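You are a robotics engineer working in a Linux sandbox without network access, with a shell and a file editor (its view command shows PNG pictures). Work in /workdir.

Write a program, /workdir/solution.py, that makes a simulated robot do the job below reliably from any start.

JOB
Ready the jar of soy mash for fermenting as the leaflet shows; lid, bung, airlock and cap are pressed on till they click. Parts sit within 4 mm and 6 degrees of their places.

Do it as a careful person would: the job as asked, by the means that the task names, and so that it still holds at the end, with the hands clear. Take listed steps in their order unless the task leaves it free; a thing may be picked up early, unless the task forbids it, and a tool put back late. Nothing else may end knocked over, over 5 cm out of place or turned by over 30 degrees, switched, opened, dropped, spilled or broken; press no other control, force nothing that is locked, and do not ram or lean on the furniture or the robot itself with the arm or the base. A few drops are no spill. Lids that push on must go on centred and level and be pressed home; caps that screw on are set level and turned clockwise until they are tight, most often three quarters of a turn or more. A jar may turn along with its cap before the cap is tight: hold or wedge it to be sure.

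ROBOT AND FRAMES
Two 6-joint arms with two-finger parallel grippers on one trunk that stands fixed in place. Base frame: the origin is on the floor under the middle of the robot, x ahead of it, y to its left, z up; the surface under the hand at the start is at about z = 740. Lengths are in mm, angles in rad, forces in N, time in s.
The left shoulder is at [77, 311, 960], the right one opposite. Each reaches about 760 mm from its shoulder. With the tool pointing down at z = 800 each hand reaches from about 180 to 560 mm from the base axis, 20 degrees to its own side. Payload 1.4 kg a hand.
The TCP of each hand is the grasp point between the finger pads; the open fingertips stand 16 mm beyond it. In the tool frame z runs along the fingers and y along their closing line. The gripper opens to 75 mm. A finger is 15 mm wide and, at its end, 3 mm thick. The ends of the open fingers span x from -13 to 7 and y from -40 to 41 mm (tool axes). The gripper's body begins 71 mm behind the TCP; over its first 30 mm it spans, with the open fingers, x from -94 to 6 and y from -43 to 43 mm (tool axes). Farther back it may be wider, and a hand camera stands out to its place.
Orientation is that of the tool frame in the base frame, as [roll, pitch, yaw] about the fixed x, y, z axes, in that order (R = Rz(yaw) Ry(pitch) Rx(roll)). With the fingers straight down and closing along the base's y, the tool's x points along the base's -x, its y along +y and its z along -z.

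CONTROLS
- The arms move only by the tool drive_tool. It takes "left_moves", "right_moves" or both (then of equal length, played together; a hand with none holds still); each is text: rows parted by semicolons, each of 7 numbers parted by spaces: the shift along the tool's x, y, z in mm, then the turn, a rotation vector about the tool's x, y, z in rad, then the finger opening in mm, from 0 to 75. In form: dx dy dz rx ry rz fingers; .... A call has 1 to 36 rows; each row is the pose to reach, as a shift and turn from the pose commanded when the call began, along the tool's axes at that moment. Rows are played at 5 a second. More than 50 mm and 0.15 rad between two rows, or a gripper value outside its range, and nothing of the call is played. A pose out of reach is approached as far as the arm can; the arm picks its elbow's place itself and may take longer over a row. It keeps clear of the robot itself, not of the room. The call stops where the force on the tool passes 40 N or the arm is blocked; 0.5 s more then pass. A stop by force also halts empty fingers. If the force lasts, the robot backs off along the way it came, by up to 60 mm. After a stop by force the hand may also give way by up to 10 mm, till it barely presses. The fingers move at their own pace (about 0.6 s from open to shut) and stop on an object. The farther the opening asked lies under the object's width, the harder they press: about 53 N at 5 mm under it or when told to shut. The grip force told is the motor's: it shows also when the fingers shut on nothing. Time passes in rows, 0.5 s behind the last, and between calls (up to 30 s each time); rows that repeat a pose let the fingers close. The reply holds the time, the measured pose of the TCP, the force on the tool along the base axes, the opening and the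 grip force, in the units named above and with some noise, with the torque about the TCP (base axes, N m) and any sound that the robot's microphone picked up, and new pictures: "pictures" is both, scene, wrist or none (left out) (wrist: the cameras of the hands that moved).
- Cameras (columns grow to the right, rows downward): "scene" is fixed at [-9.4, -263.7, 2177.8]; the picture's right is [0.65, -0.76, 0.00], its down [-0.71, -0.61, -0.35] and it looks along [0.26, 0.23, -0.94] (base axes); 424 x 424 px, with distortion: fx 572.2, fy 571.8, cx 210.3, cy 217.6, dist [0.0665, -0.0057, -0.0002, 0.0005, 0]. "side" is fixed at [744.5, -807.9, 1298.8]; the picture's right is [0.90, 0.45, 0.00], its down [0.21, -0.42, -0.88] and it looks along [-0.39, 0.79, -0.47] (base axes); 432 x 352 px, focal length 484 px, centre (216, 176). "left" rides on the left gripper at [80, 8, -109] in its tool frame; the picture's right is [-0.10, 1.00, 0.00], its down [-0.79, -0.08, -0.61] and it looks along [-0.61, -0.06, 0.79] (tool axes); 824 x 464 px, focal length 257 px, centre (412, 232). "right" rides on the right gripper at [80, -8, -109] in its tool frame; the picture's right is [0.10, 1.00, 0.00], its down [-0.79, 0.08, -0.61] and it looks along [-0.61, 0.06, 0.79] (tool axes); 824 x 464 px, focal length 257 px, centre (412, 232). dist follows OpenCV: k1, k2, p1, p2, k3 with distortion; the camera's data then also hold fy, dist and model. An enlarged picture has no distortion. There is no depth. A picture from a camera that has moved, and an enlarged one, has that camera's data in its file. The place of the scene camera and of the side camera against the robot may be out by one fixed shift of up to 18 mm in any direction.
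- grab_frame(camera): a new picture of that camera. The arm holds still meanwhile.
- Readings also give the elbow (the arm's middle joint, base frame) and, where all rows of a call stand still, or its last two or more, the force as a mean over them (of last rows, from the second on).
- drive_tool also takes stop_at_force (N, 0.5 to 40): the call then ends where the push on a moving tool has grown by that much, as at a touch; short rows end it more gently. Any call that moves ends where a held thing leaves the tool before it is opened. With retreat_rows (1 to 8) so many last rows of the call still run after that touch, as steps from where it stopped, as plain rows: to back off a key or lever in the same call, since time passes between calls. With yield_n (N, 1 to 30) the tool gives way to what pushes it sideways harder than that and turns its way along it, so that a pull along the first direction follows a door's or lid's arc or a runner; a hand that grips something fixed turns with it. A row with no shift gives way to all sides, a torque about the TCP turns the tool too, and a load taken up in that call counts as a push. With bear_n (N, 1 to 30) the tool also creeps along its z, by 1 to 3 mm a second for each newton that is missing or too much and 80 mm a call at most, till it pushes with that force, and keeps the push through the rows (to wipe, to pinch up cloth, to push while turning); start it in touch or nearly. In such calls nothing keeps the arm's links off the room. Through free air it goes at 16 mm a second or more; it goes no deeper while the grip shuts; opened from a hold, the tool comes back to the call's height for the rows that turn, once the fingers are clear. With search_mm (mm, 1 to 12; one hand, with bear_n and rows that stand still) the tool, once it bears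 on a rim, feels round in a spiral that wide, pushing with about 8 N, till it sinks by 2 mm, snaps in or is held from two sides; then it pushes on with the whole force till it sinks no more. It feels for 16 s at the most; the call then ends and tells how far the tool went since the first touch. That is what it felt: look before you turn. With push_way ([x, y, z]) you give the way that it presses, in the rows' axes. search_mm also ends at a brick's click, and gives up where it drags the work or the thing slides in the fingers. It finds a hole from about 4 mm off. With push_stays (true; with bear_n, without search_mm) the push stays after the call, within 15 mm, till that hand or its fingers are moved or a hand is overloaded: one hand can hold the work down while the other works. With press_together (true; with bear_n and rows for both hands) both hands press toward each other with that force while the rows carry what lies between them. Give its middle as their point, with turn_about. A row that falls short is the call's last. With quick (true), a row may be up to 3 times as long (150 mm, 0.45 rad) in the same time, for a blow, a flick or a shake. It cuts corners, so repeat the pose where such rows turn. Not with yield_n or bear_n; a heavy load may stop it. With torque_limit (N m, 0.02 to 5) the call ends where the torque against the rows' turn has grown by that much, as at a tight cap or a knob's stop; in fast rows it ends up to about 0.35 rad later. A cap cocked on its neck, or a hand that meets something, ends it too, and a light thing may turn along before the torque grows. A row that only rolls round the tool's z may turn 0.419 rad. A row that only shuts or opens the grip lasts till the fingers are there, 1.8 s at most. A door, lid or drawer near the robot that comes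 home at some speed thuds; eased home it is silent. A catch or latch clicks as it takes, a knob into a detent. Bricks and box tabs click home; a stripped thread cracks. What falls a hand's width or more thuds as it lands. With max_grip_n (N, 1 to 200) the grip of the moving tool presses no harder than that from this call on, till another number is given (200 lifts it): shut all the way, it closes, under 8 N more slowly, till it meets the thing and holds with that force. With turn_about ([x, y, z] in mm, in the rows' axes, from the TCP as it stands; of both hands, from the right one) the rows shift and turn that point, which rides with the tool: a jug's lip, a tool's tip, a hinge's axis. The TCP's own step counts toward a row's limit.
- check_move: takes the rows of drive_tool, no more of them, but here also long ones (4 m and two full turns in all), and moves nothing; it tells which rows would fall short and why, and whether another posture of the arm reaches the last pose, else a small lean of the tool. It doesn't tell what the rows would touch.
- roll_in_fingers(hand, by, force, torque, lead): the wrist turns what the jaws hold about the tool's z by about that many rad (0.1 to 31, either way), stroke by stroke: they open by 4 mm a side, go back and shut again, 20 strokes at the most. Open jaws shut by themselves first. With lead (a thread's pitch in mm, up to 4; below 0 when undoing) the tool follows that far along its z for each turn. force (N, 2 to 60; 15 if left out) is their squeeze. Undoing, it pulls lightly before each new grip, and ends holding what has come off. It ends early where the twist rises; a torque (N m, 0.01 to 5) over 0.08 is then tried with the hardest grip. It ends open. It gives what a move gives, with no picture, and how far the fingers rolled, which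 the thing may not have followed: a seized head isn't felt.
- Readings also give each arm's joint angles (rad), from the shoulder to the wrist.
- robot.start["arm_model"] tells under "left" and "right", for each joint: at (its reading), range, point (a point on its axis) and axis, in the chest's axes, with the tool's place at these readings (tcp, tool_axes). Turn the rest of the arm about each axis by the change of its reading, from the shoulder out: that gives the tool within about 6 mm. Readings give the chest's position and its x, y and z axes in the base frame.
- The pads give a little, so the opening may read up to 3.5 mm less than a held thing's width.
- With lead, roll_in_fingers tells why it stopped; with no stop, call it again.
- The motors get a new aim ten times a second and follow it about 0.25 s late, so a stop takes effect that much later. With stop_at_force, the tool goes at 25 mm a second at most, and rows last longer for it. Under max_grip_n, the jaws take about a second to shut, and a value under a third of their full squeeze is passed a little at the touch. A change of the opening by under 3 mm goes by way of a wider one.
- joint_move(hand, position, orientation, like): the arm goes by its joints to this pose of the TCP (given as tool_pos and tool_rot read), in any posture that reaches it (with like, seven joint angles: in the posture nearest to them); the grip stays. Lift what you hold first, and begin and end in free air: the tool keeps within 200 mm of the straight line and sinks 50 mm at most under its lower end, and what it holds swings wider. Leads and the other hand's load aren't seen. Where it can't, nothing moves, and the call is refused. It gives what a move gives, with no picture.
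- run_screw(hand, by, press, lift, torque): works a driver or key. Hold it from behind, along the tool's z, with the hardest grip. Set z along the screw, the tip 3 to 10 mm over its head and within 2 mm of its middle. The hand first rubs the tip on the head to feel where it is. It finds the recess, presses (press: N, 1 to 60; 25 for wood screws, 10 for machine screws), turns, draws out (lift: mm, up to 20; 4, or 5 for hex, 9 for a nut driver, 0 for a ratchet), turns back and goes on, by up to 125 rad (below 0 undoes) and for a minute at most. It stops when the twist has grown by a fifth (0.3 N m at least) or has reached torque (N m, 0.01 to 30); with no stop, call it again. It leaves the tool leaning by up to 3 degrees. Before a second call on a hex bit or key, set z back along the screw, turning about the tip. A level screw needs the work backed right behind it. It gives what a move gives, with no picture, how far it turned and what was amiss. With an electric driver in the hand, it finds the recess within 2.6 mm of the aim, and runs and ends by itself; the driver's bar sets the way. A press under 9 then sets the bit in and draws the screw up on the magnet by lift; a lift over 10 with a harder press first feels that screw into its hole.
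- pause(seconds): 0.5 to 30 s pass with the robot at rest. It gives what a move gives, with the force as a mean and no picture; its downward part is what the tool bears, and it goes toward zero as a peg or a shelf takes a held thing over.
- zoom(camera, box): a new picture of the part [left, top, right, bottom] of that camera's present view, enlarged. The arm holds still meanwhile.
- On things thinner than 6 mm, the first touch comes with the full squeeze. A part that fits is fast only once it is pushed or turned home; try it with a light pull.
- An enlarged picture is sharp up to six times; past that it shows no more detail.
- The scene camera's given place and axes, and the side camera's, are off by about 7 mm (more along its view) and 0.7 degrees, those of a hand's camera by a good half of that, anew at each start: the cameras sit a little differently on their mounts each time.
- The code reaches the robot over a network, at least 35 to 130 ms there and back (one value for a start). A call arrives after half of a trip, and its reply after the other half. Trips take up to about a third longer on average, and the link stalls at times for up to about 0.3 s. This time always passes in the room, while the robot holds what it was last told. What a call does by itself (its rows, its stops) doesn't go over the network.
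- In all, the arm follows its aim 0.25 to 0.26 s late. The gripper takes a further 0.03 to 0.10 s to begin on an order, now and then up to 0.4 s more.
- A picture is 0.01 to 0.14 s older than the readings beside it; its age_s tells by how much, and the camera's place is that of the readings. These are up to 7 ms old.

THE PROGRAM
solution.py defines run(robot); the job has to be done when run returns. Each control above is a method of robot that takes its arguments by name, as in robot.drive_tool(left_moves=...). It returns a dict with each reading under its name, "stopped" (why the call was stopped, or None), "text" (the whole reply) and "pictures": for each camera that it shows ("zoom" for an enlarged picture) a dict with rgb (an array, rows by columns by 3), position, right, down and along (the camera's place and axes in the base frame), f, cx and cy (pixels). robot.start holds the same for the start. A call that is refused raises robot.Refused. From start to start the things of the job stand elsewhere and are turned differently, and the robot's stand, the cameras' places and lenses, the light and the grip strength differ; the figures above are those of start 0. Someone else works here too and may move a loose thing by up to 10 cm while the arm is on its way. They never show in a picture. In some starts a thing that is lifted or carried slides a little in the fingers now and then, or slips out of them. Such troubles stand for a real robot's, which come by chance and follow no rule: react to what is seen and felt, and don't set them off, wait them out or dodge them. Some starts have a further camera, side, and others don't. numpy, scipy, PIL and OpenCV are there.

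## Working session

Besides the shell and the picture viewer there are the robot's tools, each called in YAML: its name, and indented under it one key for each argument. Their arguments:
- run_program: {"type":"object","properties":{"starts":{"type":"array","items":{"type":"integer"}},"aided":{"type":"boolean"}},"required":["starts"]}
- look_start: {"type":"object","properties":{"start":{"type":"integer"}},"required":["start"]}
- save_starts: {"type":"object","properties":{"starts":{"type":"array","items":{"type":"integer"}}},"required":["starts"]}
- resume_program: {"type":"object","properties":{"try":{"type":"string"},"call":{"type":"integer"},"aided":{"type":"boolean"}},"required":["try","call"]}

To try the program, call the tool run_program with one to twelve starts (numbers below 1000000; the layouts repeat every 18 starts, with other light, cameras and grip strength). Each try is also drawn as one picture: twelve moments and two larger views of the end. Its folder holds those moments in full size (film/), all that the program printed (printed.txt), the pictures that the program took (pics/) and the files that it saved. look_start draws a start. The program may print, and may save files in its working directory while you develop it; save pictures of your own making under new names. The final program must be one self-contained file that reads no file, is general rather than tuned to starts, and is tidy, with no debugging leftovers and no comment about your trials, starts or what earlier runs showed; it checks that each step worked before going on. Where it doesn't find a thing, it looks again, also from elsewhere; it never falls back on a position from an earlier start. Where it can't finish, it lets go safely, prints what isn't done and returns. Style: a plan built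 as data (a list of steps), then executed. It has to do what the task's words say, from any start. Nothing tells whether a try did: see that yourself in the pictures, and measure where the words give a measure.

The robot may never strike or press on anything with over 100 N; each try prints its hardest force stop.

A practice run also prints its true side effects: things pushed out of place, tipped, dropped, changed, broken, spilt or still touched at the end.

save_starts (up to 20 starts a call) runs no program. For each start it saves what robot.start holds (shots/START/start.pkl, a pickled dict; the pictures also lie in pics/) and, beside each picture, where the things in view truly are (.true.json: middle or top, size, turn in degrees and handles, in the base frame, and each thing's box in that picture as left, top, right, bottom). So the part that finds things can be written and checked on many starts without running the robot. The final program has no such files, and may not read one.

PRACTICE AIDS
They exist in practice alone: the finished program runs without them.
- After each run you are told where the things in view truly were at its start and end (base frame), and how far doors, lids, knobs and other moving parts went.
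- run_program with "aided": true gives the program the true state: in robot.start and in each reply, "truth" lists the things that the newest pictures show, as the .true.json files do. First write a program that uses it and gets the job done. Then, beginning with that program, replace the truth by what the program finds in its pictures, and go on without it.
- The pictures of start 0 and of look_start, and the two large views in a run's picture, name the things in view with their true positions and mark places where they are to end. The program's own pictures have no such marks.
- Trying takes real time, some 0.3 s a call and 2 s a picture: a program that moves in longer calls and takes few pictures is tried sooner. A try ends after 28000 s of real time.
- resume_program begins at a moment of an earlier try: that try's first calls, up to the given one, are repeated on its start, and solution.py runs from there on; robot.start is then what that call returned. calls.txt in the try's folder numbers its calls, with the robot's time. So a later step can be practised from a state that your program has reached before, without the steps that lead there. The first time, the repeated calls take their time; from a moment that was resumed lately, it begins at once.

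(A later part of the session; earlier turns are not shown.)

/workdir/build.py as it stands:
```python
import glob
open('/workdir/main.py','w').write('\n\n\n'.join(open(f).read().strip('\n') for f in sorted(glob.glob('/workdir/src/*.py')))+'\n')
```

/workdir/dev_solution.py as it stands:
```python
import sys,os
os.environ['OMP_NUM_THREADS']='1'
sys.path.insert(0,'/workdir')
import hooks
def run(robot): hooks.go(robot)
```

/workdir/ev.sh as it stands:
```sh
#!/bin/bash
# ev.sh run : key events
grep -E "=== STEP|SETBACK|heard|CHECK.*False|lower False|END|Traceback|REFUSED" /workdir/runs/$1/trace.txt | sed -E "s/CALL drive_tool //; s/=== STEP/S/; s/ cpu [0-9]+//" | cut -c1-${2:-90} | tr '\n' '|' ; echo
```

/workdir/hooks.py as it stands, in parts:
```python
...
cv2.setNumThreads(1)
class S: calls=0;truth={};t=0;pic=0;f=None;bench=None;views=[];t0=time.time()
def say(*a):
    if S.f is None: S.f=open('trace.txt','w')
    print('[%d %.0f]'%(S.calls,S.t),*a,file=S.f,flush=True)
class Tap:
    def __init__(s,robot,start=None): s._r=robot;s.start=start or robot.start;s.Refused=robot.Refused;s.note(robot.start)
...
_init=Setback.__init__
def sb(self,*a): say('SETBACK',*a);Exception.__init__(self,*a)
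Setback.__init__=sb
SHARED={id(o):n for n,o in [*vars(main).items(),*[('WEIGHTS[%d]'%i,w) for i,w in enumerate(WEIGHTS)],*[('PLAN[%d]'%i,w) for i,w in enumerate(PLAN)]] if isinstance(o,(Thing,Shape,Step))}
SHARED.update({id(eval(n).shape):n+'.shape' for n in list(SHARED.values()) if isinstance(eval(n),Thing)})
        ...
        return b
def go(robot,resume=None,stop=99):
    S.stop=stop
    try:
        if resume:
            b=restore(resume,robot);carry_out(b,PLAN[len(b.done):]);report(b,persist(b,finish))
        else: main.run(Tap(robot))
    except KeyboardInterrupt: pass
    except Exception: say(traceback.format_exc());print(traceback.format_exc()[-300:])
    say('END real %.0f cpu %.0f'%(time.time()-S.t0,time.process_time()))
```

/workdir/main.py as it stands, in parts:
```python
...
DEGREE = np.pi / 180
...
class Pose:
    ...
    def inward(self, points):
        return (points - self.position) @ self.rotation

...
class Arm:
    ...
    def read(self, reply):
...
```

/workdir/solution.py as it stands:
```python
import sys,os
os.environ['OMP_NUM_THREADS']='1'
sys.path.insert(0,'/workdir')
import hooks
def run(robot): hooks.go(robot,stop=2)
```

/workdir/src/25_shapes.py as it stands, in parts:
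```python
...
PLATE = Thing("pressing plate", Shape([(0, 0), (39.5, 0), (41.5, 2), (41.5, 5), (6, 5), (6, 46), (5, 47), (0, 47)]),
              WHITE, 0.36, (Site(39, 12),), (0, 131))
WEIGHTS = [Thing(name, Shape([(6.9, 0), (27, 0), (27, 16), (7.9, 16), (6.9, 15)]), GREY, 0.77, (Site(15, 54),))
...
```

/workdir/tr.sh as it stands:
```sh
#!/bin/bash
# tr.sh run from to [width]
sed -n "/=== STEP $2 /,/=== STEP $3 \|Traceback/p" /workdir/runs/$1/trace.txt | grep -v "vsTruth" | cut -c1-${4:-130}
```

```bash
cd /workdir; cut -c1-170 runs/036_start175/trace.txt | grep -v vsTruth; cat /tmp/t11.txt
```

```text
[19 10] jar_in_place False
[19 10] survey S001 missing []
[22 44] look L002 l jar q0.84; lid q0.87; ng ring q0.97; !g plate q0.31; airlock q0.76;  weight q0.79;  weight q0.87; cap q0.83
[24 52] look L003 l jar q0.89; lid q0.94; ng ring q0.86; !g plate q0.43; sleeve q0.86;  weight q0.91;  weight q0.92
[26 58] look L004 l jar q0.83; ng ring q0.98; !g plate q0.28; mometer q0.89; sleeve q0.70; cap q0.85
[30 69] look L005 r jar q0.82; lid q0.79; ng ring q0.77; !g plate q0.38; mometer q0.69; airlock q0.83; sleeve q0.88; gh post q0.92; cap q0.85; float q0.79
[32 77] look L006 r jar q0.82; lid q0.86; mometer q0.85; airlock q0.70; sleeve q0.64; gh post q0.84; cap q0.88
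[34 82] look L007 r jar q0.75; lid q0.81; airlock q0.83; sleeve q0.69; gh post q0.94; cap q0.87; bung q0.89; float q0.83; ow post q0.79
[35 90] === STEP 0 pressing plate real 181 cpu 59
[35 90] SETBACK the pressing plate cannot be taken as it lies
[54 98] jar_in_place True
[54 98] survey S008 missing []
[54 98] === STEP 0 pressing plate real 245 cpu 99
[54 98] plan pressing plate left final c1.1 h39 ph48 [671. 378. 792.] az2 p40 -> [548.  71. 859.] az-24 p48
[56 135] look L009 l g plate q0.88 d[-0.2 -0.1  0.3]
[58 141] settle n=0 [ 0.7 -0.4 -0.4  0.1 -0.1 -0. ]
[59 142] fingers 0 -> 10.6 tool [669.8 378.5 793.1] F [0.3 0.6 0.7]
[60 144] comes_loose True [-1.  -0.  12.4]
[65 165] look L010 l jar q0.79 d[-1.   0.5  0. ]; g plate q0.83 d[0.6 1.6 0.1]; lid q0.86; airlock q0.69; gh post q0.88; ow post q0.87
[66 165] look L011 r jar q0.78 d[ 0.5  0.2 -0.1]; g plate q0.83 d[-0.3  0.5  0.6]; sleeve q0.85;  weight q0.85;  weight q0.91
[66 165]    held-vs-entry [ 2.1 -0.1 28.8  0.4 -0.7]
[80 188] settle n=12 [ 0.3 -0.6  1.1 -0.2  0.1 -0.3]
[81 188] look L012 l jar q0.73 d[-0.5  0.   0.1]; g plate q0.81 d[ 0.  -0.8 -0.3]; lid q0.83; airlock q0.83; sleeve q0.82; ow post q0.80
[82 188] look L013 r jar q0.74 d[ 0.4 -0.2 -0.2]; g plate q0.85 d[-0.5  0.2  0.4]; sleeve q0.87;  weight q0.87
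[82 188]    held-vs-entry [-0.8 -0.   2.1  0.1  0. ]
[90 200] settle n=8 [-0.3  0.2  0.  -0.2  0.3 -0.2]
[91 200] look L014 l jar q0.75 d[-0.3 -0.1  0.2]; g plate q0.78 d[ 0.6  0.6 -0.6]; lid q0.83; airlock q0.75; sleeve q0.78; ow post q0.80
[92 200] look L015 r jar q0.74 d[ 0.3 -0.1 -0.1]; g plate q0.85 d[-0.4  0.3  0.3]; sleeve q0.87;  weight q0.88
[92 200]    held-vs-entry [ 0.6  0.8  2.6  0.2 -0.4]
[96 209] settle n=4 [0.2 0.3 0.4 0.1 0.2 0.4]
[97 209] look L016 l jar q0.74 d[-0.3  0.2  0.2]; g plate q0.80 d[ 0.2 -0.4 -0.2]; lid q0.85; airlock q0.87; sleeve q0.77; ow post q0.80
[98 209] look L017 r jar q0.74 d[ 0.3 -0.1 -0.2]; g plate q0.87 d[-0.2  0.2  0.2]; sleeve q0.87;  weight q0.89
[98 209]    held-vs-entry [-0.2 -0.7  2.5 -0.  -0.2]
[99 214] dip 8.0 moved [-0.2  0.2 -9. ] F [-1.5 -0.4 -0.1]
[100 218] lower True vs seat [-0.8 -0.8  2.1  0.1 -0. ] F [-1.7  1.3 -0.1]
[101 219] fingers 25 -> 24.9 tool [546.7  71.3 852. ] F [-0.5  1.1  0.2]
[103 223] fingers 75 -> 74.9 tool [546.3  72.2 890.1] F [ 0.1 -0.4 -0.6]
[104 223] look L018 l jar q0.74 d[-0. -0.  0.]; g plate q0.84 d[-0.2 -0.6  1.3]; lid q0.77; sleeve q0.85
[105 223] look L019 r jar q0.66 d[ 0.1 -0.   0. ]; g plate q0.77 d[-1.   0.5  0.6]; sleeve q0.87;  weight q0.89
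[105 223] CHECK pressing plate () True [-1.2 -0.1  1.8 -0.  -0.3]
[105 223] === STEP 1 first weight real 439 cpu 126
[105 223] plan first weight left final c1.6 h15 ph30 [478. 386. 774.] az7 p30 -> [549.  71. 863.] az-24 p30
[107 235] look L020 l  weight q0.85 d[ 0.1 -0.1  0. ]
[109 239] settle n=0 [ 0.7 -0.5  1.1  0.1 -0.3  0.2]
[110 241] fingers 0 -> 52.5 tool [477.7 386.4 773. ] F [-0.3  0.1 -0.1]
[111 243] comes_loose True [-0.4 -0.5 13.6]
[116 257] look L021 l g plate q0.89 d[ 0.6 -0.3  0. ];  weight q0.92 d[ 2.7  0.3 -1. ]; jar q0.74; lid q0.90; airlock q0.67; sleeve q0.71; ow post q0.78
[117 257] look L022 r g plate q0.81 d[-0.4  0.   0.2];  weight q0.80 d[-1.3  0.5  0.6];  weight q0.85
[117 257]    held-vs-entry [ 0.7  0.2 22.2  0.6  0.5]
[119 266] settle n=0 [ 0.2  0.  -1.1 -0.1 -0.   0. ]
[120 266] look L023 l g plate q0.88 d[-0.1  0.1 -0.2];  weight q0.81 d[-0.  -0.6 -0.7]; jar q0.68; lid q0.79; sleeve q0.82
[121 266] look L024 r g plate q0.76 d[-0. -0.  0.];  weight q0.81 d[-0.7  0.2  0.3];  weight q0.83
[121 266]    held-vs-entry [-0.8 -0.4  3.8  0.1  0.1]
[125 274] settle n=4 [-0.1 -0.  -1.1 -0.2 -0.1 -0.1]
[126 274] look L025 l g plate q0.88 d[ 0.1  0.  -0.1];  weight q0.82 d[ 0.2 -0.7 -0.4]; jar q0.69; lid q0.81; sleeve q0.81
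[127 274] look L026 r g plate q0.77 d[-0.1  0.   0. ];  weight q0.83 d[-0.5  0.2  0.2];  weight q0.83
[127 274]    held-vs-entry [-0.2 -0.5  4.   0.1  0.1]
[128 280] dip 8.0 moved [-0.9  0.3 -7. ] F [1.9 0.  0.1]
[129 281] lower True vs seat [-0.9  0.3 28.8  0.1  0.2] F [ 0.  -0.1 -0.5]
[130 282] fingers 60 -> 60.7 tool [548.7  70.9 863.1] F [ 1.4 -0.6  0.5]
[132 286] fingers 75 -> 74.6 tool [547.5  71.1 889.7] F [ 0.4 -0.1  0. ]
[133 286] look L027 l g plate q0.89 d[-0.   0.  -0.1];  weight q0.81 d[-0.2 -0.1 -0.1]; jar q0.65; sleeve q0.88
[134 286] look L028 r g plate q0.75 d[-0.1  0.   0.1];  weight q0.89 d[-0.2  0.1  0.1];  weight q0.82
[134 286] CHECK first weight () True [-0.2 -0.1  0.  -0.  -0.2]
[134 286] === STEP 2 second weight real 563 cpu 148
[134 286] END real 563 cpu 148
```

```bash
cd /workdir; grep -m12 vsTruth runs/036_start175/trace.txt; python3 - <<'E'
import pickle,cv2,numpy as np
from ld import *
ims=[]
for n in (1,8):
    d=pickle.load(open(f'runs/036_start175/S{n:03d}.pkl','rb'))
    p=d['marks']['pressing plate'];print(p.position,p.axis,p.tilt/DEGREE)
    im=cv2.imread(f'runs/036_start175/S{n:03d}.jpg')
    loc=d['pose'].inward(np.array([664,376,769.]));c=(loc[:2]/loc[2]*d['f']+d['c']).astype(int)
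    ims.append(cv2.resize(im[max(c[1]-120,0):c[1]+120,max(c[0]-120,0):c[0]+120],None,fx=2,fy=2))
cv2.imwrite('/tmp/a.png',np.hstack(ims))
E
ps aux | grep t11 | head -3
```

```text
[35 90]     lid vsTruth [11.1  1.1 -0.2] tilt 0.3/0.0
[35 90]     jar vsTruth [11.   1.  -1.2] tilt 0.1/0.0
[35 90]     ng plate vsTruth [11.5  3.5 -7.1] tilt 126.0/8.0
[35 90]     ing ring vsTruth [10.5  1.3  0.5] tilt 0.0/0.0
[35 90]     t weight vsTruth [9.7 1.4 0.3] tilt 0.1/0.0
[35 90]     d weight vsTruth [9.7 1.2 0.3] tilt 0.1/0.0
[35 90]     cap vsTruth [10.1  0.5  0.1] tilt 0.0/0.0
[35 90]     float vsTruth [11.2  0.1  0.1] tilt 0.1/0.0
[35 90]     bung vsTruth [10.9  0.  -0.5] tilt 0.1/0.0
[35 90]     airlock vsTruth [10.4  1.   0.7] tilt 1.3/0.0
[35 90]     rmometer vsTruth [10.6  0.1 -0.7] tilt 179.9/180.0
[56 135]        g plate vsTruth [10.3  1.6  0.1] tilt 7.7/8.0
[659.54 365.26 775.82] [ 0.53  0.61 -0.59] 126.09757764514369
[671.36 377.76 745.48] [0.15 0.01 0.99] 8.35783349841601
agent     7077  0.0  0.0   4320  2636 ?        S    03:29   0:00 grep t11
```

```bash
cd /workdir; sed -i 's/WHITE, 0.36, (Site(39, 12),), (0, 131))/WHITE, 0.36, (Site(39, 12),))/' src/25_shapes.py; python3 build.py; for i in $(seq 56); do pgrep -f t11.py >/dev/null || break; sleep 10; done; grep -E "survey|rmometer|cannot|no |reach" /tmp/t11.txt | cut -c1-140; awk '$4=="s"||$3=="s"' /tmp/t11.txt | grep -v rmom
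```

```text
019_start100 survey 39s []
rmometer l s c11.6 h28/0 ph-126 az-108 p 54  | az -90 p 36  W [ 280. -450.  990.] az   0 p  0  96.2 7.7 0.0
rmometer l F c2.5 h60/0 ph  48 az  95 p 42  | az -72 p 48  W [388.  81. 880.] az  10 p 40  2.8 1.3 1.9
019_start104 survey 36s []
rmometer r s c8.9 h28/0 ph-132 az  30 p 48  | az -90 p 42  W [280. 450. 990.] az   0 p  0  99.5 1.8 0.1
rmometer r F c2.0 h60/0 ph  48 az  88 p 42  | az  60 p 48  W [413.  68. 879.] az -30 p 40  3.0 3.0 1.7
020_start110 survey 36s []
rmometer r F c1.5 h60/0 ph  42 az 155 p 35  | az  72 p 42  W [383.  62. 880.] az -30 p 40  2.1 1.4 1.6
020_start112 survey 36s []
pressing plate the pressing plate cannot be taken as it lies
rmometer r F c3.0 h60/0 ph  54 az -77 p 42  | az  48 p 54  W [416. -24. 880.] az -40 p 40  2.5 5.4 1.2
020_start114 survey 36s []
rmometer r s c9.5 h60/0 ph 126 az  20 p 33  | az  90 p 50  W [280. 450. 990.] az   0 p  0  45.8 1.9 0.1
rmometer r F c1.6 h60/0 ph  42 az -88 p 34  | az  72 p 42  W [384. -33. 879.] az -20 p 40  2.1 1.2 1.6
020_start115 survey 38s []
rmometer r s c14.2 h60/0 ph -84 az -16 p  4  | az  90 p  8  W [280. 450. 990.] az   0 p  0  46.3 1.3 0.2
rmometer r F c7.0 h60/0 ph  60 az -82 p 16  | az -12 p 60  W [521. 256. 880.] az -90 p 40  3.4 9.7 1.4
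020_start120 survey 44s []
rmometer r F c1.3 h60/0 ph  42 az -94 p 35  | az  60 p 42  W [368.  23. 880.] az -40 p 40  3.9 5.1 1.8
020_start125 survey 42s []
pressing plate the pressing plate cannot be taken as it lies
rmometer r s c8.7 h40/0 ph -78 az -16 p 13  | az  90 p  2  W [280. 450. 990.] az   0 p  0  58.3 1.6 0.2
rmometer r F c1.2 h60/0 ph  36 az -89 p 40  | az  60 p 36  W [376.  74. 880.] az -40 p 40  3.3 1.1 1.9
bung     r s c9.4 h22/0 ph -90 az 177 p  0  | az  -0 p  0  W [280. 450. 990.] az   0 p  0  45.4 0.8 0.1
```

```bash
cd /workdir; python3 - <<'E'
s=open('hooks.py').read()
s=s.replace("def sb(self,*a): say('SETBACK',*a);Exception.__init__(self,*a)","def sb(self,*a):\n    say('SETBACK',*a);Exception.__init__(self,*a)\n    if time.time()-S.t0>S.limit: raise KeyboardInterrupt")
s=s.replace("def go(robot,resume=None,stop=99):\n    S.stop=stop","def go(robot,resume=None,stop=99,limit=3000):\n    S.stop=stop;S.limit=limit")
s=s.replace("t0=time.time()\ndef say","t0=time.time();limit=1e9\ndef say")
open('hooks.py','w').write(s)
E
cp dev_solution.py solution.py; python3 -c "import hooks"
```

```text
(no output)
```

run_program:
  starts: [181,183,186,188,190,194]
  aided: true

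```text
start 181: the program ran to its end; ended at 1350 s after 562 calls; force stops 4, the hardest at 40 N; side effects: none; picture: runs/037_start181/film.png
truly, at the start (base frame, mm): mash jar middle [538.0, -53.0, 800.0], turned -87.0 degrees; pressing plate middle [646.0, 280.0, 771.0], turned -76.0 degrees; stoneware weight middle [473.0, 285.0, 758.0], turned -90.0 degrees; stoneware weight middle [473.0, 195.0, 758.0], turned -90.0 degrees; sealing ring middle [568.0, 115.0, 754.0], turned -90.0 degrees; airlock float middle [563.0, -472.0, 754.0], turned -78.0 degrees; dial thermometer middle [294.0, -205.0, 774.0], turned -134.0 degrees; jar lid middle [567.0, -228.0, 765.0], turned -89.0 degrees; bored bung middle [452.0, -266.0, 761.0], turned 169.0 degrees; airlock middle [442.0, -358.0, 783.0], turned -1.0 degrees; airlock cap middle [649.0, -425.0, 747.0], turned -134.0 degrees; airlock board middle [530.0, -308.0, 765.0], turned -89.0 degrees; weight board middle [533.0, 190.0, 745.0], turned -90.0 degrees
truly, at the end (base frame, mm): mash jar middle [538.0, -53.0, 800.0], turned -87.0 degrees; pressing plate middle [537.0, -37.0, 829.0], turned -115.0 degrees; stoneware weight middle [536.0, -36.0, 819.0], turned -137.0 degrees; stoneware weight middle [536.0, -36.0, 835.0], turned -121.0 degrees; sealing ring middle [537.0, -36.0, 844.0], turned -105.0 degrees; airlock float middle [539.0, -36.0, 916.0], turned -5.0 degrees; dial thermometer middle [541.0, -116.0, 794.0], turned -93.0 degrees; jar lid middle [538.0, -37.0, 865.0], turned -67.0 degrees; bored bung middle [538.0, -37.0, 881.0], turned -155.0 degrees; airlock middle [538.0, -37.0, 905.0], turned -72.0 degrees; airlock cap middle [538.0, -37.0, 936.0], turned -128.0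 degrees; airlock board middle [530.0, -308.0, 765.0], turned -89.0 degrees; weight board middle [533.0, 190.0, 745.0], turned -90.0 degrees
Setback: the airlock is not where it was.
Setback: the right arm did not get there (stopped in row 25 (right hand): the force on the tool passed its limit at 40 N (the readings are from after the stop); the commanded pose is now the measured one).
Setback: the right arm did not get there (stopped in row 7 (right hand): the force on the tool passed its limit at 40 N (the readings are from after the stop); the commanded pose is now the measured one).
Setback: the right arm did not get there (stopped in row 6 (right hand): the force on the tool passed its limit at 40 N (the readings are from after the stop); the commanded pose is now the measured one).
Setback: the right arm did not get there (stopped in row 5 (right hand): the force on the tool passed its limit at 40 N (the readings are from after the stop); the commanded pose is now the measured one).
Not done: press home a part that was heard to pop loose again.

start 183: the program ran to its end; ended at 1430 s after 573 calls; force stops 0; side effects: none; picture: runs/037_start183/film.png
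truly, at the start (base frame, mm): mash jar middle [554.0, 52.0, 800.0], turned -83.0 degrees; pressing plate middle [676.0, 345.0, 763.0], turned 27.0 degrees; stoneware weight middle [473.0, 385.0, 758.0], turned -90.0 degrees; stoneware weight middle [473.0, 295.0, 758.0], turned -90.0 degrees; sealing ring middle [568.0, 215.0, 754.0], turned -90.0 degrees; airlock float middle [464.0, -41.0, 754.0], turned 8.0 degrees; dial thermometer middle [623.0, -342.0, 766.0], turned 174.0 degrees; jar lid middle [614.0, -125.0, 765.0], turned 91.0 degrees; bored bung middle [460.0, -213.0, 761.0], turned -100.0 degrees; airlock middle [399.0, -134.0, 773.0], turned 116.0 degrees; airlock cap middle [396.0, -312.0, 747.0], turned 179.0 degrees; weight board middle [533.0, 290.0, 745.0], turned -90.0 degrees
truly, at the end (base frame, mm): mash jar middle [554.0, 52.0, 800.0], turned -83.0 degrees; pressing plate middle [552.0, 69.0, 829.0], turned -1.0 degrees; stoneware weight middle [551.0, 69.0, 819.0], turned -130.0 degrees; stoneware weight middle [551.0, 69.0, 835.0], turned -105.0 degrees; sealing ring middle [552.0, 69.0, 844.0], turned -98.0 degrees; airlock float middle [554.0, 67.0, 916.0], turned 31.0 degrees; dial thermometer middle [383.0, -323.0, 756.0], turned -93.0 degrees; jar lid middle [553.0, 68.0, 865.0], turned 107.0 degrees; bored bung middle [553.0, 68.0, 881.0], turned -74.0 degrees; airlock middle [553.0, 68.0, 905.0], turned 131.0 degrees; airlock cap middle [553.0, 68.0, 935.0], turned -148.0 degrees; weight board middle [533.0, 290.0, 745.0], turned -90.0 degrees; airlock board middle [533.0, -210.0, 765.0], turned -90.0 degrees
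Setback: the thermometer is not where it was.
Setback: the thermometer is not to be seen.
Setback: the thermometer is not to be seen.
Setback: the thermometer is not to be seen.
Setback: the thermometer is not to be seen.
Setback: the thermometer is not to be seen.
Not done: fit the thermometer to the sleeve.

start 186: the program ran to its end; ended at 1257 s after 502 calls; force stops 0; side effects: none; picture: runs/037_start186/film.png
truly, at the start (base frame, mm): mash jar middle [515.0, -14.0, 800.0], turned -69.0 degrees; pressing plate middle [595.0, 288.0, 771.0], turned -5.0 degrees; stoneware weight middle [423.0, 335.0, 758.0], turned -90.0 degrees; stoneware weight middle [423.0, 245.0, 758.0], turned -90.0 degrees; sealing ring middle [518.0, 165.0, 754.0], turned -90.0 degrees; airlock float middle [329.0, -188.0, 754.0], turned -127.0 degrees; dial thermometer middle [578.0, -482.0, 756.0], turned 106.0 degrees; jar lid middle [555.0, -194.0, 765.0], turned 171.0 degrees; bored bung middle [366.0, -306.0, 754.0], turned 93.0 degrees; airlock middle [451.0, -297.0, 783.0], turned 133.0 degrees; airlock cap middle [404.0, -405.0, 754.0], turned -108.0 degrees; weight board middle [483.0, 240.0, 745.0], turned -90.0 degrees; airlock board middle [483.0, -260.0, 765.0], turned -90.0 degrees
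truly, at the end (base frame, mm): mash jar middle [515.0, -14.0, 800.0], turned -69.0 degrees; pressing plate middle [510.0, 3.0, 829.0], turned -48.0 degrees; stoneware weight middle [510.0, 4.0, 835.0], turned -126.0 degrees; stoneware weight middle [510.0, 2.0, 819.0], turned -95.0 degrees; sealing ring middle [509.0, 1.0, 844.0], turned -107.0 degrees; airlock float middle [509.0, 2.0, 916.0], turned -131.0 degrees; dial thermometer middle [578.0, -482.0, 756.0], turned 106.0 degrees; jar lid middle [509.0, 2.0, 865.0], turned -169.0 degrees; bored bung middle [509.0, 2.0, 881.0], turned 3.0 degrees; airlock middle [509.0, 2.0, 905.0], turned 162.0 degrees; airlock cap middle [404.0, -405.0, 754.0], turned -108.0 degrees; weight board middle [483.0, 240.0, 745.0], turned -90.0 degrees; airlock board middle [483.0, -260.0, 765.0], turned -90.0 degrees
Setback: the cap is not where it was.
Setback: the left arm cannot reach that far.
Setback: the left arm cannot reach that far.
Setback: the left arm cannot reach that far.
Setback: the left arm cannot reach that far.
Setback: the left arm cannot reach that far.
Not done: fit the cap to the airlock; fit the thermometer to the sleeve.

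start 188: the program ran to its end; ended at 1167 s after 449 calls; force stops 0; side effects: none; picture: runs/037_start188/film.png
truly, at the start (base frame, mm): mash jar middle [500.0, -132.0, 800.0], turned -172.0 degrees; pressing plate middle [615.0, 206.0, 769.0], turned 138.0 degrees; stoneware weight middle [423.0, 235.0, 758.0], turned -90.0 degrees; stoneware weight middle [423.0, 145.0, 758.0], turned -90.0 degrees; sealing ring middle [518.0, 65.0, 754.0], turned -90.0 degrees; airlock float middle [411.0, -527.0, 754.0], turned 77.0 degrees; dial thermometer middle [565.0, -258.0, 756.0], turned 144.0 degrees; jar lid middle [609.0, -389.0, 761.0], turned -171.0 degrees; bored bung middle [467.0, -532.0, 751.0], turned -174.0 degrees; airlock middle [433.0, -342.0, 783.0], turned 89.0 degrees; airlock cap middle [465.0, -464.0, 757.0], turned 85.0 degrees; weight board middle [483.0, 140.0, 745.0], turned -90.0 degrees; airlock board middle [472.0, -354.0, 765.0], turned -88.0 degrees
truly, at the end (base frame, mm): mash jar middle [500.0, -132.0, 800.0], turned -172.0 degrees; pressing plate middle [512.0, -125.0, 829.0], turned 93.0 degrees; stoneware weight middle [511.0, -125.0, 819.0], turned -124.0 degrees; stoneware weight middle [511.0, -125.0, 835.0], turned -111.0 degrees; sealing ring middle [515.0, -130.0, 844.0], turned -97.0 degrees; airlock float middle [516.0, -130.0, 915.0], turned 140.0 degrees; dial thermometer middle [438.0, -140.0, 794.0], turned 93.0 degrees; jar lid middle [516.0, -130.0, 864.0], turned -146.0 degrees; bored bung middle [516.0, -130.0, 880.0], turned -127.0 degrees; airlock middle [516.0, -130.0, 904.0], turned 122.0 degrees; airlock cap middle [516.0, -130.0, 935.0], turned 125.0 degrees; airlock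 board middle [472.0, -354.0, 765.0], turned -88.0 degrees; weight board middle [483.0, 140.0, 745.0], turned -90.0 degrees
The jar is ready.

start 190: the program ran to its end; ended at 1152 s after 473 calls; force stops 0; side effects: none; picture: runs/037_start190/film.png
truly, at the start (base frame, mm): mash jar middle [519.0, 40.0, 800.0], turned 64.0 degrees; pressing plate middle [611.0, 422.0, 769.0], turned 101.0 degrees; stoneware weight middle [423.0, 385.0, 758.0], turned -90.0 degrees; stoneware weight middle [423.0, 295.0, 758.0], turned -90.0 degrees; sealing ring middle [518.0, 215.0, 754.0], turned -90.0 degrees; airlock float middle [397.0, -361.0, 754.0], turned 150.0 degrees; dial thermometer middle [231.0, -136.0, 774.0], turned -81.0 degrees; jar lid middle [503.0, -126.0, 765.0], turned -87.0 degrees; bored bung middle [383.0, -116.0, 761.0], turned -173.0 degrees; airlock middle [461.0, -325.0, 783.0], turned -82.0 degrees; airlock cap middle [372.0, -287.0, 755.0], turned -20.0 degrees; weight board middle [483.0, 290.0, 745.0], turned -90.0 degrees; airlock board middle [469.0, -207.0, 765.0], turned -87.0 degrees
truly, at the end (base frame, mm): mash jar middle [519.0, 40.0, 800.0], turned 64.0 degrees; pressing plate middle [512.0, 28.0, 829.0], turned 57.0 degrees; stoneware weight middle [511.0, 28.0, 835.0], turned -123.0 degrees; stoneware weight middle [512.0, 28.0, 819.0], turned -109.0 degrees; sealing ring middle [512.0, 26.0, 844.0], turned -113.0 degrees; airlock float middle [511.0, 25.0, 916.0], turned -166.0 degrees; dial thermometer middle [231.0, -136.0, 774.0], turned -81.0 degrees; jar lid middle [512.0, 26.0, 865.0], turned -75.0 degrees; bored bung middle [512.0, 26.0, 881.0], turned -174.0 degrees; airlock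 middle [512.0, 26.0, 905.0], turned -40.0 degrees; airlock cap middle [371.0, -286.0, 755.0], turned -19.0 degrees; weight board middle [483.0, 290.0, 745.0], turned -90.0 degrees; airlock board middle [469.0, -206.0, 765.0], turned -88.0 degrees
Setback: the cap is not where it was.
Setback: the left arm cannot reach that far.
Setback: the left arm cannot reach that far.
Setback: the left arm cannot reach that far.
Setback: the left arm cannot reach that far.
Setback: the left arm cannot reach that far.
Not done: fit the cap to the airlock; fit the thermometer to the sleeve; press home a part that was heard to pop loose again.

start 194: the program ran to its end; ended at 1104 s after 451 calls; force stops 0; side effects: none; picture: runs/037_start194/film.png
truly, at the start (base frame, mm): mash jar middle [537.0, 52.0, 800.0], turned -83.0 degrees; pressing plate middle [654.0, 424.0, 770.0], turned -171.0 degrees; stoneware weight middle [473.0, 385.0, 758.0], turned -90.0 degrees; stoneware weight middle [473.0, 295.0, 758.0], turned -90.0 degrees; sealing ring middle [568.0, 215.0, 754.0], turned -90.0 degrees; airlock float middle [486.0, -388.0, 754.0], turned 24.0 degrees; dial thermometer middle [396.0, -134.0, 774.0], turned -125.0 degrees; jar lid middle [566.0, -111.0, 765.0], turned 167.0 degrees; bored bung middle [411.0, -292.0, 751.0], turned 143.0 degrees; airlock middle [368.0, -140.0, 773.0], turned 177.0 degrees; airlock cap middle [436.0, -354.0, 753.0], turned 14.0 degrees; airlock board middle [533.0, -210.0, 765.0], turned -90.0 degrees; weight board middle [533.0, 290.0, 745.0], turned -90.0 degrees
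truly, at the end (base frame, mm): mash jar middle [537.0, 52.0, 800.0], turned -83.0 degrees; pressing plate middle [535.0, 70.0, 829.0], turned 151.0 degrees; stoneware weight middle [535.0, 70.0, 835.0], turned -125.0 degrees; stoneware weight middle [535.0, 70.0, 819.0], turned -111.0 degrees; sealing ring middle [536.0, 68.0, 844.0], turned -112.0 degrees; airlock float middle [534.0, 69.0, 916.0], turned 75.0 degrees; dial thermometer middle [544.0, -11.0, 794.0], turned -148.0 degrees; jar lid middle [535.0, 69.0, 865.0], turned 171.0 degrees; bored bung middle [535.0, 69.0, 881.0], turned 146.0 degrees; airlock middle [535.0, 69.0, 905.0], turned -173.0 degrees; airlock cap middle [535.0, 69.0, 936.0], turned 148.0 degrees; weight board middle [533.0, 290.0, 745.0], turned -90.0 degrees; airlock board middle [533.0, -210.0, 765.0], turned -90.0 degrees
Setback: the bung is not where it was.
The jar is ready.
```

```bash
cd /workdir; for s in 181 183 186 188 190 194; do echo "## $s"; ./ev.sh 037_start$s 70; done
```

```text
## 181
[29 82] S 0 pressing plate real 169|[75 169] S 1 first weight real 338|[130 275] S 2 second weight real 547|[159 340] S 3 sealing ring real 662|[191 408] S 4 lid real 793|[234 504] None ['heard: snap']|[236 507] S 5 bung real 963|[284 603] None ['heard: snap']|[286 606] S 6 airlock real 1156|[289 619] SETBACK the airlock is not where it was|[302 638] S 6 airlock real 1227|[357 818] None ['heard: snap, pop']|[359 821] S 7 float real 1601|[402 924] S 8 cap real 1869|[411 972] SETBACK the right arm did not get there (stopped in row 25 (|[414 977] SETBACK the right arm did not get there (stopped in row 7 (r|[417 981] SETBACK the right arm did not get there (stopped in row 6 (r|[420 986] SETBACK the right arm did not get there (stopped in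 row 5 (r|[436 1006] S 8 cap real 2033|[479 1110] None ['heard: snap', 'stops so far: 4, the hardest at 40 N'|[483 1115] S 9 thermometer real 2277|[562 1350] END real 2778|
## 183
[33 82] S 0 pressing plate real 190|[58 141] S 1 first weight real 302|[110 238] S 2 second weight real 488|[146 318] S 3 sealing ring real 639|[195 404] S 4 lid real 826|[215 464] lower False vs seat [-0.5  1.2  9.7 -0.2 -0.2] F [-6.3 -4.6 |[241 512] None ['heard: snap']|[243 516] S 5 bung real 1070|[278 595] None ['heard: snap']|[280 598] S 6 airlock real 1229|[323 700] None ['heard: snap']|[325 703] S 7 float real 1451|[370 814] S 8 cap real 1691|[422 972] None ['heard: snap']|[424 975] S 9 thermometer real 2058|[427 989] SETBACK the thermometer is not where it was|[444 1009] S 9 thermometer real 2126|[462 1103] SETBACK the thermometer is not to be seen|[481 1150] S 9 thermometer real 2466|[487 1172] SETBACK the thermometer is not to be seen|[506 1215] S 9 thermometer real 2618|[512 1240] SETBACK the thermometer is not to be seen|[531 1284] S 9 thermometer real 2767|[538 1310] SETBACK the thermometer is not to be seen|[558 1355] S 9 thermometer real 2907|[565 1378] SETBACK the thermometer is not to be seen|[573 1430] END real 3043|
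## 186
[33 87] S 0 pressing plate real 189|[62 152] S 1 first weight real 323|[100 229] S 2 second weight real 476|[127 294] S 3 sealing ring real 595|[160 363] S 4 lid real 734|[207 459] None ['heard: snap']|[213 468] S 5 bung real 919|[270 636] None ['heard: snap']|[273 640] S 6 airlock real 1226|[334 762] None ['heard: snap']|[336 766] S 7 float real 1494|[374 852] S 8 cap real 1690|[377 896] SETBACK the cap is not where it was|[394 916] S 8 cap real 1889|[401 960] CHECK cap (5.5,) False unseen|[402 979] SETBACK the left arm cannot reach that far|[419 990] S 8 cap real 2015|[426 1025] CHECK cap (5.5,) False unseen|[428 1050] SETBACK the left arm cannot reach that far|[445 1059] S 8 cap real 2146|[452 1097] CHECK cap (5.5,) False unseen|[453 1118] SETBACK the left arm cannot reach that far|[470 1130] S 8 cap real 2267|[476 1164] CHECK cap (5.5,) False unseen|[477 1187] SETBACK the left arm cannot reach that far|[494 1198] S 8 cap real 2383|[500 1228] CHECK cap (5.5,) False unseen|[501 1252] SETBACK the left arm cannot reach that far|[502 1257] END real 2460|
## 188
[31 86] S 0 pressing plate real 172|[65 162] S 1 first weight real 331|[128 286] S 2 second weight real 580|[162 364] S 3 sealing ring real 721|[197 453] S 4 lid real 878|[229 542] None ['heard: snap']|[231 545] S 5 bung real 1067|[264 624] None ['heard: snap']|[266 626] S 6 airlock real 1224|[317 742] None ['heard: snap']|[319 745] S 7 float real 1481|[347 820] S 8 cap real 1652|[384 949] None ['heard: snap']|[386 952] S 9 thermometer real 1934|[449 1167] END real 2360|
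## 190
[35 82] S 0 pressing plate real 189|[65 153] S 1 first weight real 341|[108 237] S 2 second weight real 503|[137 300] S 3 sealing ring real 618|[179 384] S 4 lid real 788|[218 477] None ['heard: snap']|[220 481] S 5 bung real 949|[257 565] None ['heard: snap']|[259 567] S 6 airlock real 1127|[294 652] None ['heard: snap, pop']|[296 655] S 7 float real 1302|[336 750] S 8 cap real 1514|[339 772] SETBACK the cap is not where it was|[358 793] S 8 cap real 1598|[365 832] CHECK cap (5.5,) False unseen|[366 856] SETBACK the left arm cannot reach that far|[385 867] S 8 cap real 1757|[392 910] CHECK cap (5.5,) False unseen|[393 943] SETBACK the left arm cannot reach that far|[412 953] S 8 cap real 1928|[419 989] CHECK cap (5.5,) False unseen|[420 1010] SETBACK the left arm cannot reach that far|[439 1021] S 8 cap real 2049|[445 1054] CHECK cap (5.5,) False unseen|[446 1077] SETBACK the left arm cannot reach that far|[465 1088] S 8 cap real 2177|[471 1123] CHECK cap (5.5,) False unseen|[472 1146] SETBACK the left arm cannot reach that far|[473 1152] END real 2265|
## 194
[33 86] S 0 pressing plate real 173|[66 159] S 1 first weight real 308|[91 216] S 2 second weight real 417|[118 279] S 3 sealing ring real 537|[147 343] S 4 lid real 658|[183 431] None ['heard: snap']|[198 451] S 5 bung real 865|[201 463] SETBACK the bung is not where it was|[218 481] S 5 bung real 938|[255 588] None ['heard: snap']|[257 591] S 6 airlock real 1127|[300 688] None ['heard: snap']|[314 706] S 7 float real 1354|[340 778] S 8 cap real 1520|[371 880] None ['heard: snap']|[382 895] S 9 thermometer real 1782|[451 1104] END real 2282|
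```

```bash
cd /workdir; for s in 181 190 188; do echo "## $s"; ./tr.sh 037_start$s 6 7 150 | grep -v "^\[[0-9 ]*\] look" | tail -22; done
```

```text
## 181
[316 708] plan airlock right final c0.6 h50 ph36 [ 327. -475.  798.] az-55 p36 -> [520. -36. 939.] az36 p36
[321 734] settle n=1 [ 1.  -0.1  0.2  0.2 -0.1  0.1]
[322 736] fingers 0 -> 32.7 tool [ 328.4 -473.   798.5] F [ 0.7 -0.4 -0.6]
[323 738] comes_loose True [ 0.9 -0.2 16.9]
[329 758]    held-vs-entry [ 1.6 -3.1 26.6 -0.9 -0.1]
[335 774] settle n=4 [-0.1 -0.   1.5 -0.3 -0.2 -0.2]
[337 774]    held-vs-entry [-0.2  1.6  2.   0.8  0.2]
[339 781] settle n=2 [-0.1  0.3  1.3 -0.6 -0.3  0.2]
[341 781]    held-vs-entry [-0.2  0.3  1.9  0.5  0.4]
[342 789] dip 8.0 moved [ 0.8 -0.2 -6.4] F [-2.9 -1.4 -0.3]
[343 791] dip 7.4 moved [ 0.1  0.5 -8.2] F [-4.4 -1.8 -1.4]
[343 791] lower True vs seat [-0.7 -0.2  7.2 -0.2  1.7] F [-4.4 -1.8 -1.4]
[344 792] fingers 53 -> 52.9 tool [520.8 -36.7 936.7] F [ 0.2 -0.2 -0.6]
[346 796] fingers 75 -> 74.7 tool [522.4 -37.  981.2] F [-1.1 -0.9 -0.8]
[348 796] CHECK airlock (15.5,) True [0.5 0.6 1.1 0.3 0. ]
[349 805] fingers 28 -> 27.4 tool [522.6 -37.  981.2] F [-1.2 -1.1 -0.3]
[355 812] settle n=4 [ 0.2 -0.1 -1.1 -0.  -0.5 -0.1]
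[356 814] dip 5.2 moved [ 0.3 -0.8 -2.7] F [-3.5 -1.2 -1. ]
[357 818] CALL drive_tool None ['heard: snap, pop']
[357 818] press 4 moved [ 0.3 -0.  -0.3] F [-2.3 -1.2 -1.1] clicked True
[359 821] fingers 75 -> 74.8 tool [522.6 -36.9 975.8] F [-1.1 -0.9 -1. ]
[359 821] === STEP 7 float real 1601 cpu 314
## 190
[259 567] === STEP 6 airlock real 1127 cpu 195
[259 567] plan airlock right final c0.9 h50 ph42 [ 463. -331.  808.] az-7 p42 -> [520.  16. 938.] az36 p42
[266 592] settle n=2 [ 0.6  0.6  0.9  0.5 -0.1  0.2]
[267 594] fingers 0 -> 32.6 tool [ 462.1 -331.5  806.9] F [ 0.6 -0.2  0.9]
[268 596] comes_loose True [-0.2  0.5 17.1]
[273 610]    held-vs-entry [ 3.   2.1 25.7  1.3  0.5]
[278 623] settle n=3 [-0.4  0.   0.8  0.1  0.1  0.1]
[280 623]    held-vs-entry [ 0.1 -0.3  2.1 -0.7 -0.2]
[281 628] dip 8.0 moved [ 0.3  0.  -7.4] F [-2.2 -1.7 -1.2]
[282 630] dip 6.6 moved [ 0.1  0.2 -4.5] F [-0.2  0.4  1.1]
[283 631] dip 2.0 moved [ 0.1 -0.1 -0.2] F [-1.  -0.2  1. ]
[283 631] lower True vs seat [-0.2 -0.9  9.8 -1.4  0.5] F [-1.  -0.2  1. ]
[284 632] fingers 53 -> 52.7 tool [518.4  14.7 940.1] F [1.5 1.2 0.5]
[286 636] fingers 75 -> 74.6 tool [517.8  15.1 980.6] F [ 0.4  0.  -0.6]
[288 636] CHECK airlock (15.5,) True [0.3 0.4 1.1 0.3 0.1]
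[289 642] fingers 28 -> 27.5 tool [517.9  15.1 980.6] F [1.9 0.5 0.5]
[292 646] settle n=1 [-0.  -0.4 -0.   0.   0.1  0.1]
[293 648] dip 4.1 moved [ 0.7  0.6 -0.6] F [-1.8 -2.6 -0.2]
[294 652] CALL drive_tool None ['heard: snap, pop']
[294 652] press 4 moved [ 0.6  0.7 -0.5] F [-0.4 -0.3  0.3] clicked True
[296 655] fingers 75 -> 74.7 tool [521.1  18.8 976.8] F [-1.5 -2.2 -0.4]
[296 655] === STEP 7 float real 1302 cpu 222
## 188
[273 650] comes_loose True [-0.6  0.8 16. ]
[278 663]    held-vs-entry [-0.  -1.1 22.8 -1.4  0.3]
[281 675] settle n=1 [-0.1  0.   1.   0.3  0.   0.3]
[283 675]    held-vs-entry [ 0.7 -0.5  1.3  0.1 -0.1]
[295 696] settle n=12 [ 0.5  0.7  1.  -0.1  0.2 -0. ]
[297 696]    held-vs-entry [-0.5 -0.8  2.   0.1 -0.2]
[300 705] settle n=3 [ 0.1 -0.3 -0.2 -0.5  0.4 -0.2]
[302 705]    held-vs-entry [-0.1  0.5  3.4  0.3 -0.4]
[303 713] dip 8.0 moved [ 0.1  0.3 -5.7] F [-2.7 -1.3 -0.3]
[304 715] dip 8.0 moved [ 0.4  0.6 -7.5] F [-3.4 -2.2 -0.7]
[305 716] dip 2.2 moved [ 0.2 -0.1 -1.9] F [-3.3 -1.  -1.1]
[305 716] lower True vs seat [-0.9  0.7  8.2 -0.4  1. ] F [-3.3 -1.  -1.1]
[306 718] fingers 53 -> 52.8 tool [ 516.7 -124.7  938.8] F [-0.8  0.4  0.8]
[308 721] fingers 75 -> 74.8 tool [ 516.1 -125.7  977.1] F [-1.1 -0.4  0.3]
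[310 721] CHECK airlock (15.5,) True [ 0.2 -0.3  1.5 -0.4  0.1]
[311 731] fingers 28 -> 28.5 tool [ 516.3 -125.8  977.2] F [ 0.5 -0.4 -0.3]
[315 736] settle n=2 [ 0.  -0.2  0.3 -0.1  0.1 -0.1]
[316 738] dip 4.3 moved [ 0.6 -0.6 -3.2] F [-2.8 -0.9 -0.2]
[317 742] CALL drive_tool None ['heard: snap']
[317 742] press 4 moved [-0.3  0.3 -0.8] F [-1.1  0.3  0.6] clicked True
[319 745] fingers 75 -> 75.0 tool [ 517.  -125.7  971.9] F [-2.5 -0.9 -1.1]
[319 745] === STEP 7 float real 1481 cpu 263
```

```bash
cd /workdir; grep -h -A12 "CHECK airlock (15" runs/034_*/trace.txt | grep -E "CHECK|press|dip|heard" | cut -c1-110; ./tr.sh 037_start181 8 9 170 | head -30; sed -n 405,422p runs/037_start181/calls.txt | cut -c1-150
```

```text
[356 773] CHECK airlock (15.5,) True [-0.1 -0.2  1.7 -0.  -0.1]
[363 787] dip 5.4 moved [ 0.7 -0.1 -5.1] F [-5.  -3.4  0.2]
[364 792] CALL drive_tool None ['heard: snap']
[364 792] press 4 moved [0.3 0.7 0.1] F [-2.8 -1.8 -0.5] clicked True
[368 795] CHECK airlock () True [ 0.5  0.4 -0.3  0.4 -0.2]
[273 604] CHECK airlock (15.5,) True [ 0.6  0.4  2.7  0.5 -0.3]
[279 616] dip 4.7 moved [-0.3  1.6 -1.6] F [-6.1 -2.9 -0.5]
[280 620] CALL drive_tool None ['heard: snap']
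[280 620] press 4 moved [-0.4  0.3 -0. ] F [-2.3 -2.8 -1. ] clicked True
[284 623] CHECK airlock () True [-0.   0.2 -0.1  0.   0.4]
[332 721] CHECK airlock (15.5,) True [-0.7 -0.3  2.6  0.4  0.7]
[339 736] dip 5.2 moved [ 0.1  0.8 -2.5] F [-1.  -0.1  1.4]
[340 740] CALL drive_tool None ['heard: snap']
[340 740] press 4 moved [-1.3  0.1 -2.8] F [ 1.6  1.  -0.6] clicked True
[344 743] CHECK airlock () True [-0.2  0.   0.3  0.2  0.3]
[420 832] CHECK airlock (15.5,) True [-0.1 -0.8  3.8  0.3 -0.4]
[424 843] dip 5.5 moved [ 1.1  0.6 -1.1] F [-7.3 -5.5 -2.4]
[425 847] CALL drive_tool None ['heard: snap']
[425 847] press 4 moved [-0.2  0.4 -0.2] F [-0.1 -0.1  0.6] clicked True
[429 850] CHECK airlock () True [-0.2  0.   0.  -0.   0.2]
[350 750] CHECK airlock (15.5,) True [-0.5 -0.2  2.9  0.5  0.3]
[355 762] CALL drive_tool None ['heard: snap']
[355 762] dip 6.3 moved [ 0.5 -0.1 -1.9] F [-3.5 -0.3  1.5]
[359 765] CHECK airlock () True [-0.5 -0.2  1.   0.3 -0.3]
[356 747] CHECK airlock (15.5,) True [-0.5 -0.4  2.5  0.3  0.2]
[369 769] CALL drive_tool None ['heard: snap']
[369 769] dip 4.5 moved [ 0.3  0.2 -3. ] F [-2.9 -0.9  0. ]
[373 772] CHECK airlock () True [-0.1 -0.1 -0.1 -0.1  0.1]
[402 924] === STEP 8 cap real 1869 cpu 372
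[402 924] plan cap right final c1.7 h12 ph36 [ 633. -422.  760.] az-5 p36 -> [520. -36. 953.] az36 p36
[404 949] look L083 r cap q0.73 d[-0.6 -0.   0.2]; gh post q0.82
[407 960] settle n=1 [-0.4  0.7 -1.5 -0.4  0.2  0. ]
[408 962] fingers 0 -> 40.4 tool [ 632.6 -422.9  762.1] F [-4.1  0.1 -1.1]
[409 964] comes_loose True [-0.2 -0.  12.6]
[411 972] CALL drive_tool stopped in row 25 (right hand): the force on the tool passed its limit at 40 N (the readings are from after the stop); the commanded pose is now
[411 972] SETBACK the right arm did not get there (stopped in row 25 (right hand): the force on the tool passed its limit at 40 N (the readings are from after the stop); 
[413 975] fingers 0 -> 40.4 tool [ 604.8 -415.   901.1] F [ 6.4 -1.1 -0.1]
[414 977] CALL drive_tool stopped in row 7 (right hand): the force on the tool passed its limit at 40 N (the readings are from after the stop); the commanded pose is now 
[414 977] SETBACK the right arm did not get there (stopped in row 7 (right hand): the force on the tool passed its limit at 40 N (the readings are from after the stop); t
[416 980] fingers 0 -> 40.4 tool [ 578.4 -409.5  880.2] F [ 4.8 -0.6 -0.3]
[417 981] CALL drive_tool stopped in row 6 (right hand): the force on the tool passed its limit at 40 N (the readings are from after the stop); the commanded pose is now 
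[417 981] SETBACK the right arm did not get there (stopped in row 6 (right hand): the force on the tool passed its limit at 40 N (the readings are from after the stop); t
[419 984] fingers 0 -> 40.4 tool [ 562.3 -406.   870.2] F [-3.3  1.3 -0.3]
[420 986] CALL drive_tool stopped in row 5 (right hand): the force on the tool passed its limit at 40 N (the readings are from after the stop); the commanded pose is now 
[420 986] SETBACK the right arm did not get there (stopped in row 5 (right hand): the force on the tool passed its limit at 40 N (the readings are from after the stop); t
[422 988] fingers 0 -> 40.4 tool [ 550.9 -402.9  839.7] F [ 6.5 -2.5  0.3]
[423 990] comes_loose True [ 4.  -1.1 23.4]
[436 1006] jar_in_place True
[436 1006] survey S084 missing []
[436 1006] === STEP 8 cap real 2033 cpu 400
[440 1036] look L085 r airlock q0.83 d[ 0.  -0.2  0.1]; cap q0.95 d[ 1.7 -0.4 -1.5]; bung q0.69; float q0.78
[441 1036] look L086 l airlock q0.72 d[ 0.3  0.1 -0.4]; cap q0.93 d[-1.  -0.1  0.7]; bung q0.77; !float q0.52; ow post q0.74
[441 1036]    held-vs-entry [-1.5  0.7 19.5 -0.7  0.4]
[445 1049] settle n=2 [ 0.1 -0.1 -1.   1.1  0.4  0.3]
[446 1049] look L087 r airlock q0.81 d[ 0.1 -0.3  0.2]; cap q0.93 d[ 0.4 -2.4 -0.7]; bung q0.65; float q0.79
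[447 1049] look L088 l airlock q0.79 d[ 0. -0. -0.]; cap q0.94 d[ 0.5  0.1 -0.4]; bung q0.77; !float q0.52
[447 1049]    held-vs-entry [ 1.  -2.   2.7 -1.3 -0.3]
[456 1067] settle n=9 [ 0.3  0.2  0.8  0.7 -0.4 -0.4]
405 956.7 s drive_tool
406 959.0 s drive_tool
407 960.2 s drive_tool
408 961.7 s drive_tool
409 963.7 s drive_tool
410 965.7 s drive_tool
411 972.3 s drive_tool
412 973.8 s drive_tool
413 974.9 s drive_tool
414 977.0 s drive_tool
415 978.5 s drive_tool
416 979.5 s drive_tool
417 981.3 s drive_tool
418 982.8 s drive_tool
419 983.8 s drive_tool
420 985.6 s drive_tool
421 987.0 s drive_tool
422 988.0 s drive_tool
```

```bash
cd /workdir; cat xp.py | head -80; ls runs/037_start181/film
```

```text
import hooks
from hooks import *
def setup(robot,ck='025_start129/ck6.pkl',side=1,opening=0):
    B=restore('/workdir/runs/'+ck,robot);arm=B.arms[side]
    for a in B.arms: a.read(robot.start)
    arm.opening=opening;arm.ways[1]=1;arm.anchor();S.p0=arm.tool;return B,arm
def rep(arm,tag):
    r=S.last;print(tag,(S.p0.step_to(arm.tool)*[1,1,1,57,57,57]).round(1).tolist(),r[arm.side+'_wrist_force'],'w',arm.width,r[arm.side+'_finger_force'],[l for l in r['text'].split('\n') if 'heard' in l])
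def ramp(arm,forces,n=3):
    j0=arm.joints.copy();push=arm.bearing(arm.true_joints,GRIP_POINT,-1);last=0
    for F in forces:
        try: arm.send([j0+push*f for f in (*np.linspace(last,F,n+1)[1:],F,F)])
        except Setback as e: print(e)
        last=F;rep(arm,'F%g'%F)
def grip_force(arm,n):
    arm.read(arm.robot.drive_tool(**{arm.side+'_moves':';'.join(['0 0 0 0 0 0 %g'%arm.opening]*4)},max_grip_n=n));rep(arm,'grip%g'%n)
def side_ramp(arm,forces,d):
    j0=arm.joints.copy();push=arm.chain.forward(arm.true_joints,GRIP_POINT)[1][:3].T@d/arm.STIFFNESS
    for F in forces:
        arm.send([j0+push*F]*3);rep(arm,'S%g'%F)
        if 'pop' in S.last['text']: break
    arm.send([j0]*3)
def on_rim(arm,hold,h=16):
    arm.set_fingers(44);tip=np.array([6,0,16.]);top=hold.outward(GRIP_POINT)+h*UP
    goal=hold.moved(top+3*UP-hold.outward(tip))
    arm.glide(goal.moved(10*UP),4);arm.set_fingers(28);arm.glide(goal.moved(2*UP),4);arm.settle(goal.moved(UP),tip);rep(arm,'over');return goal
00_0s.png
01_59s.png
02_107s.png
03_152s.png
04_218s.png
05_305s.png
06_476s.png
07_638s.png
08_856s.png
09_1006s.png
10_1180s.png
11_1350s.png
```

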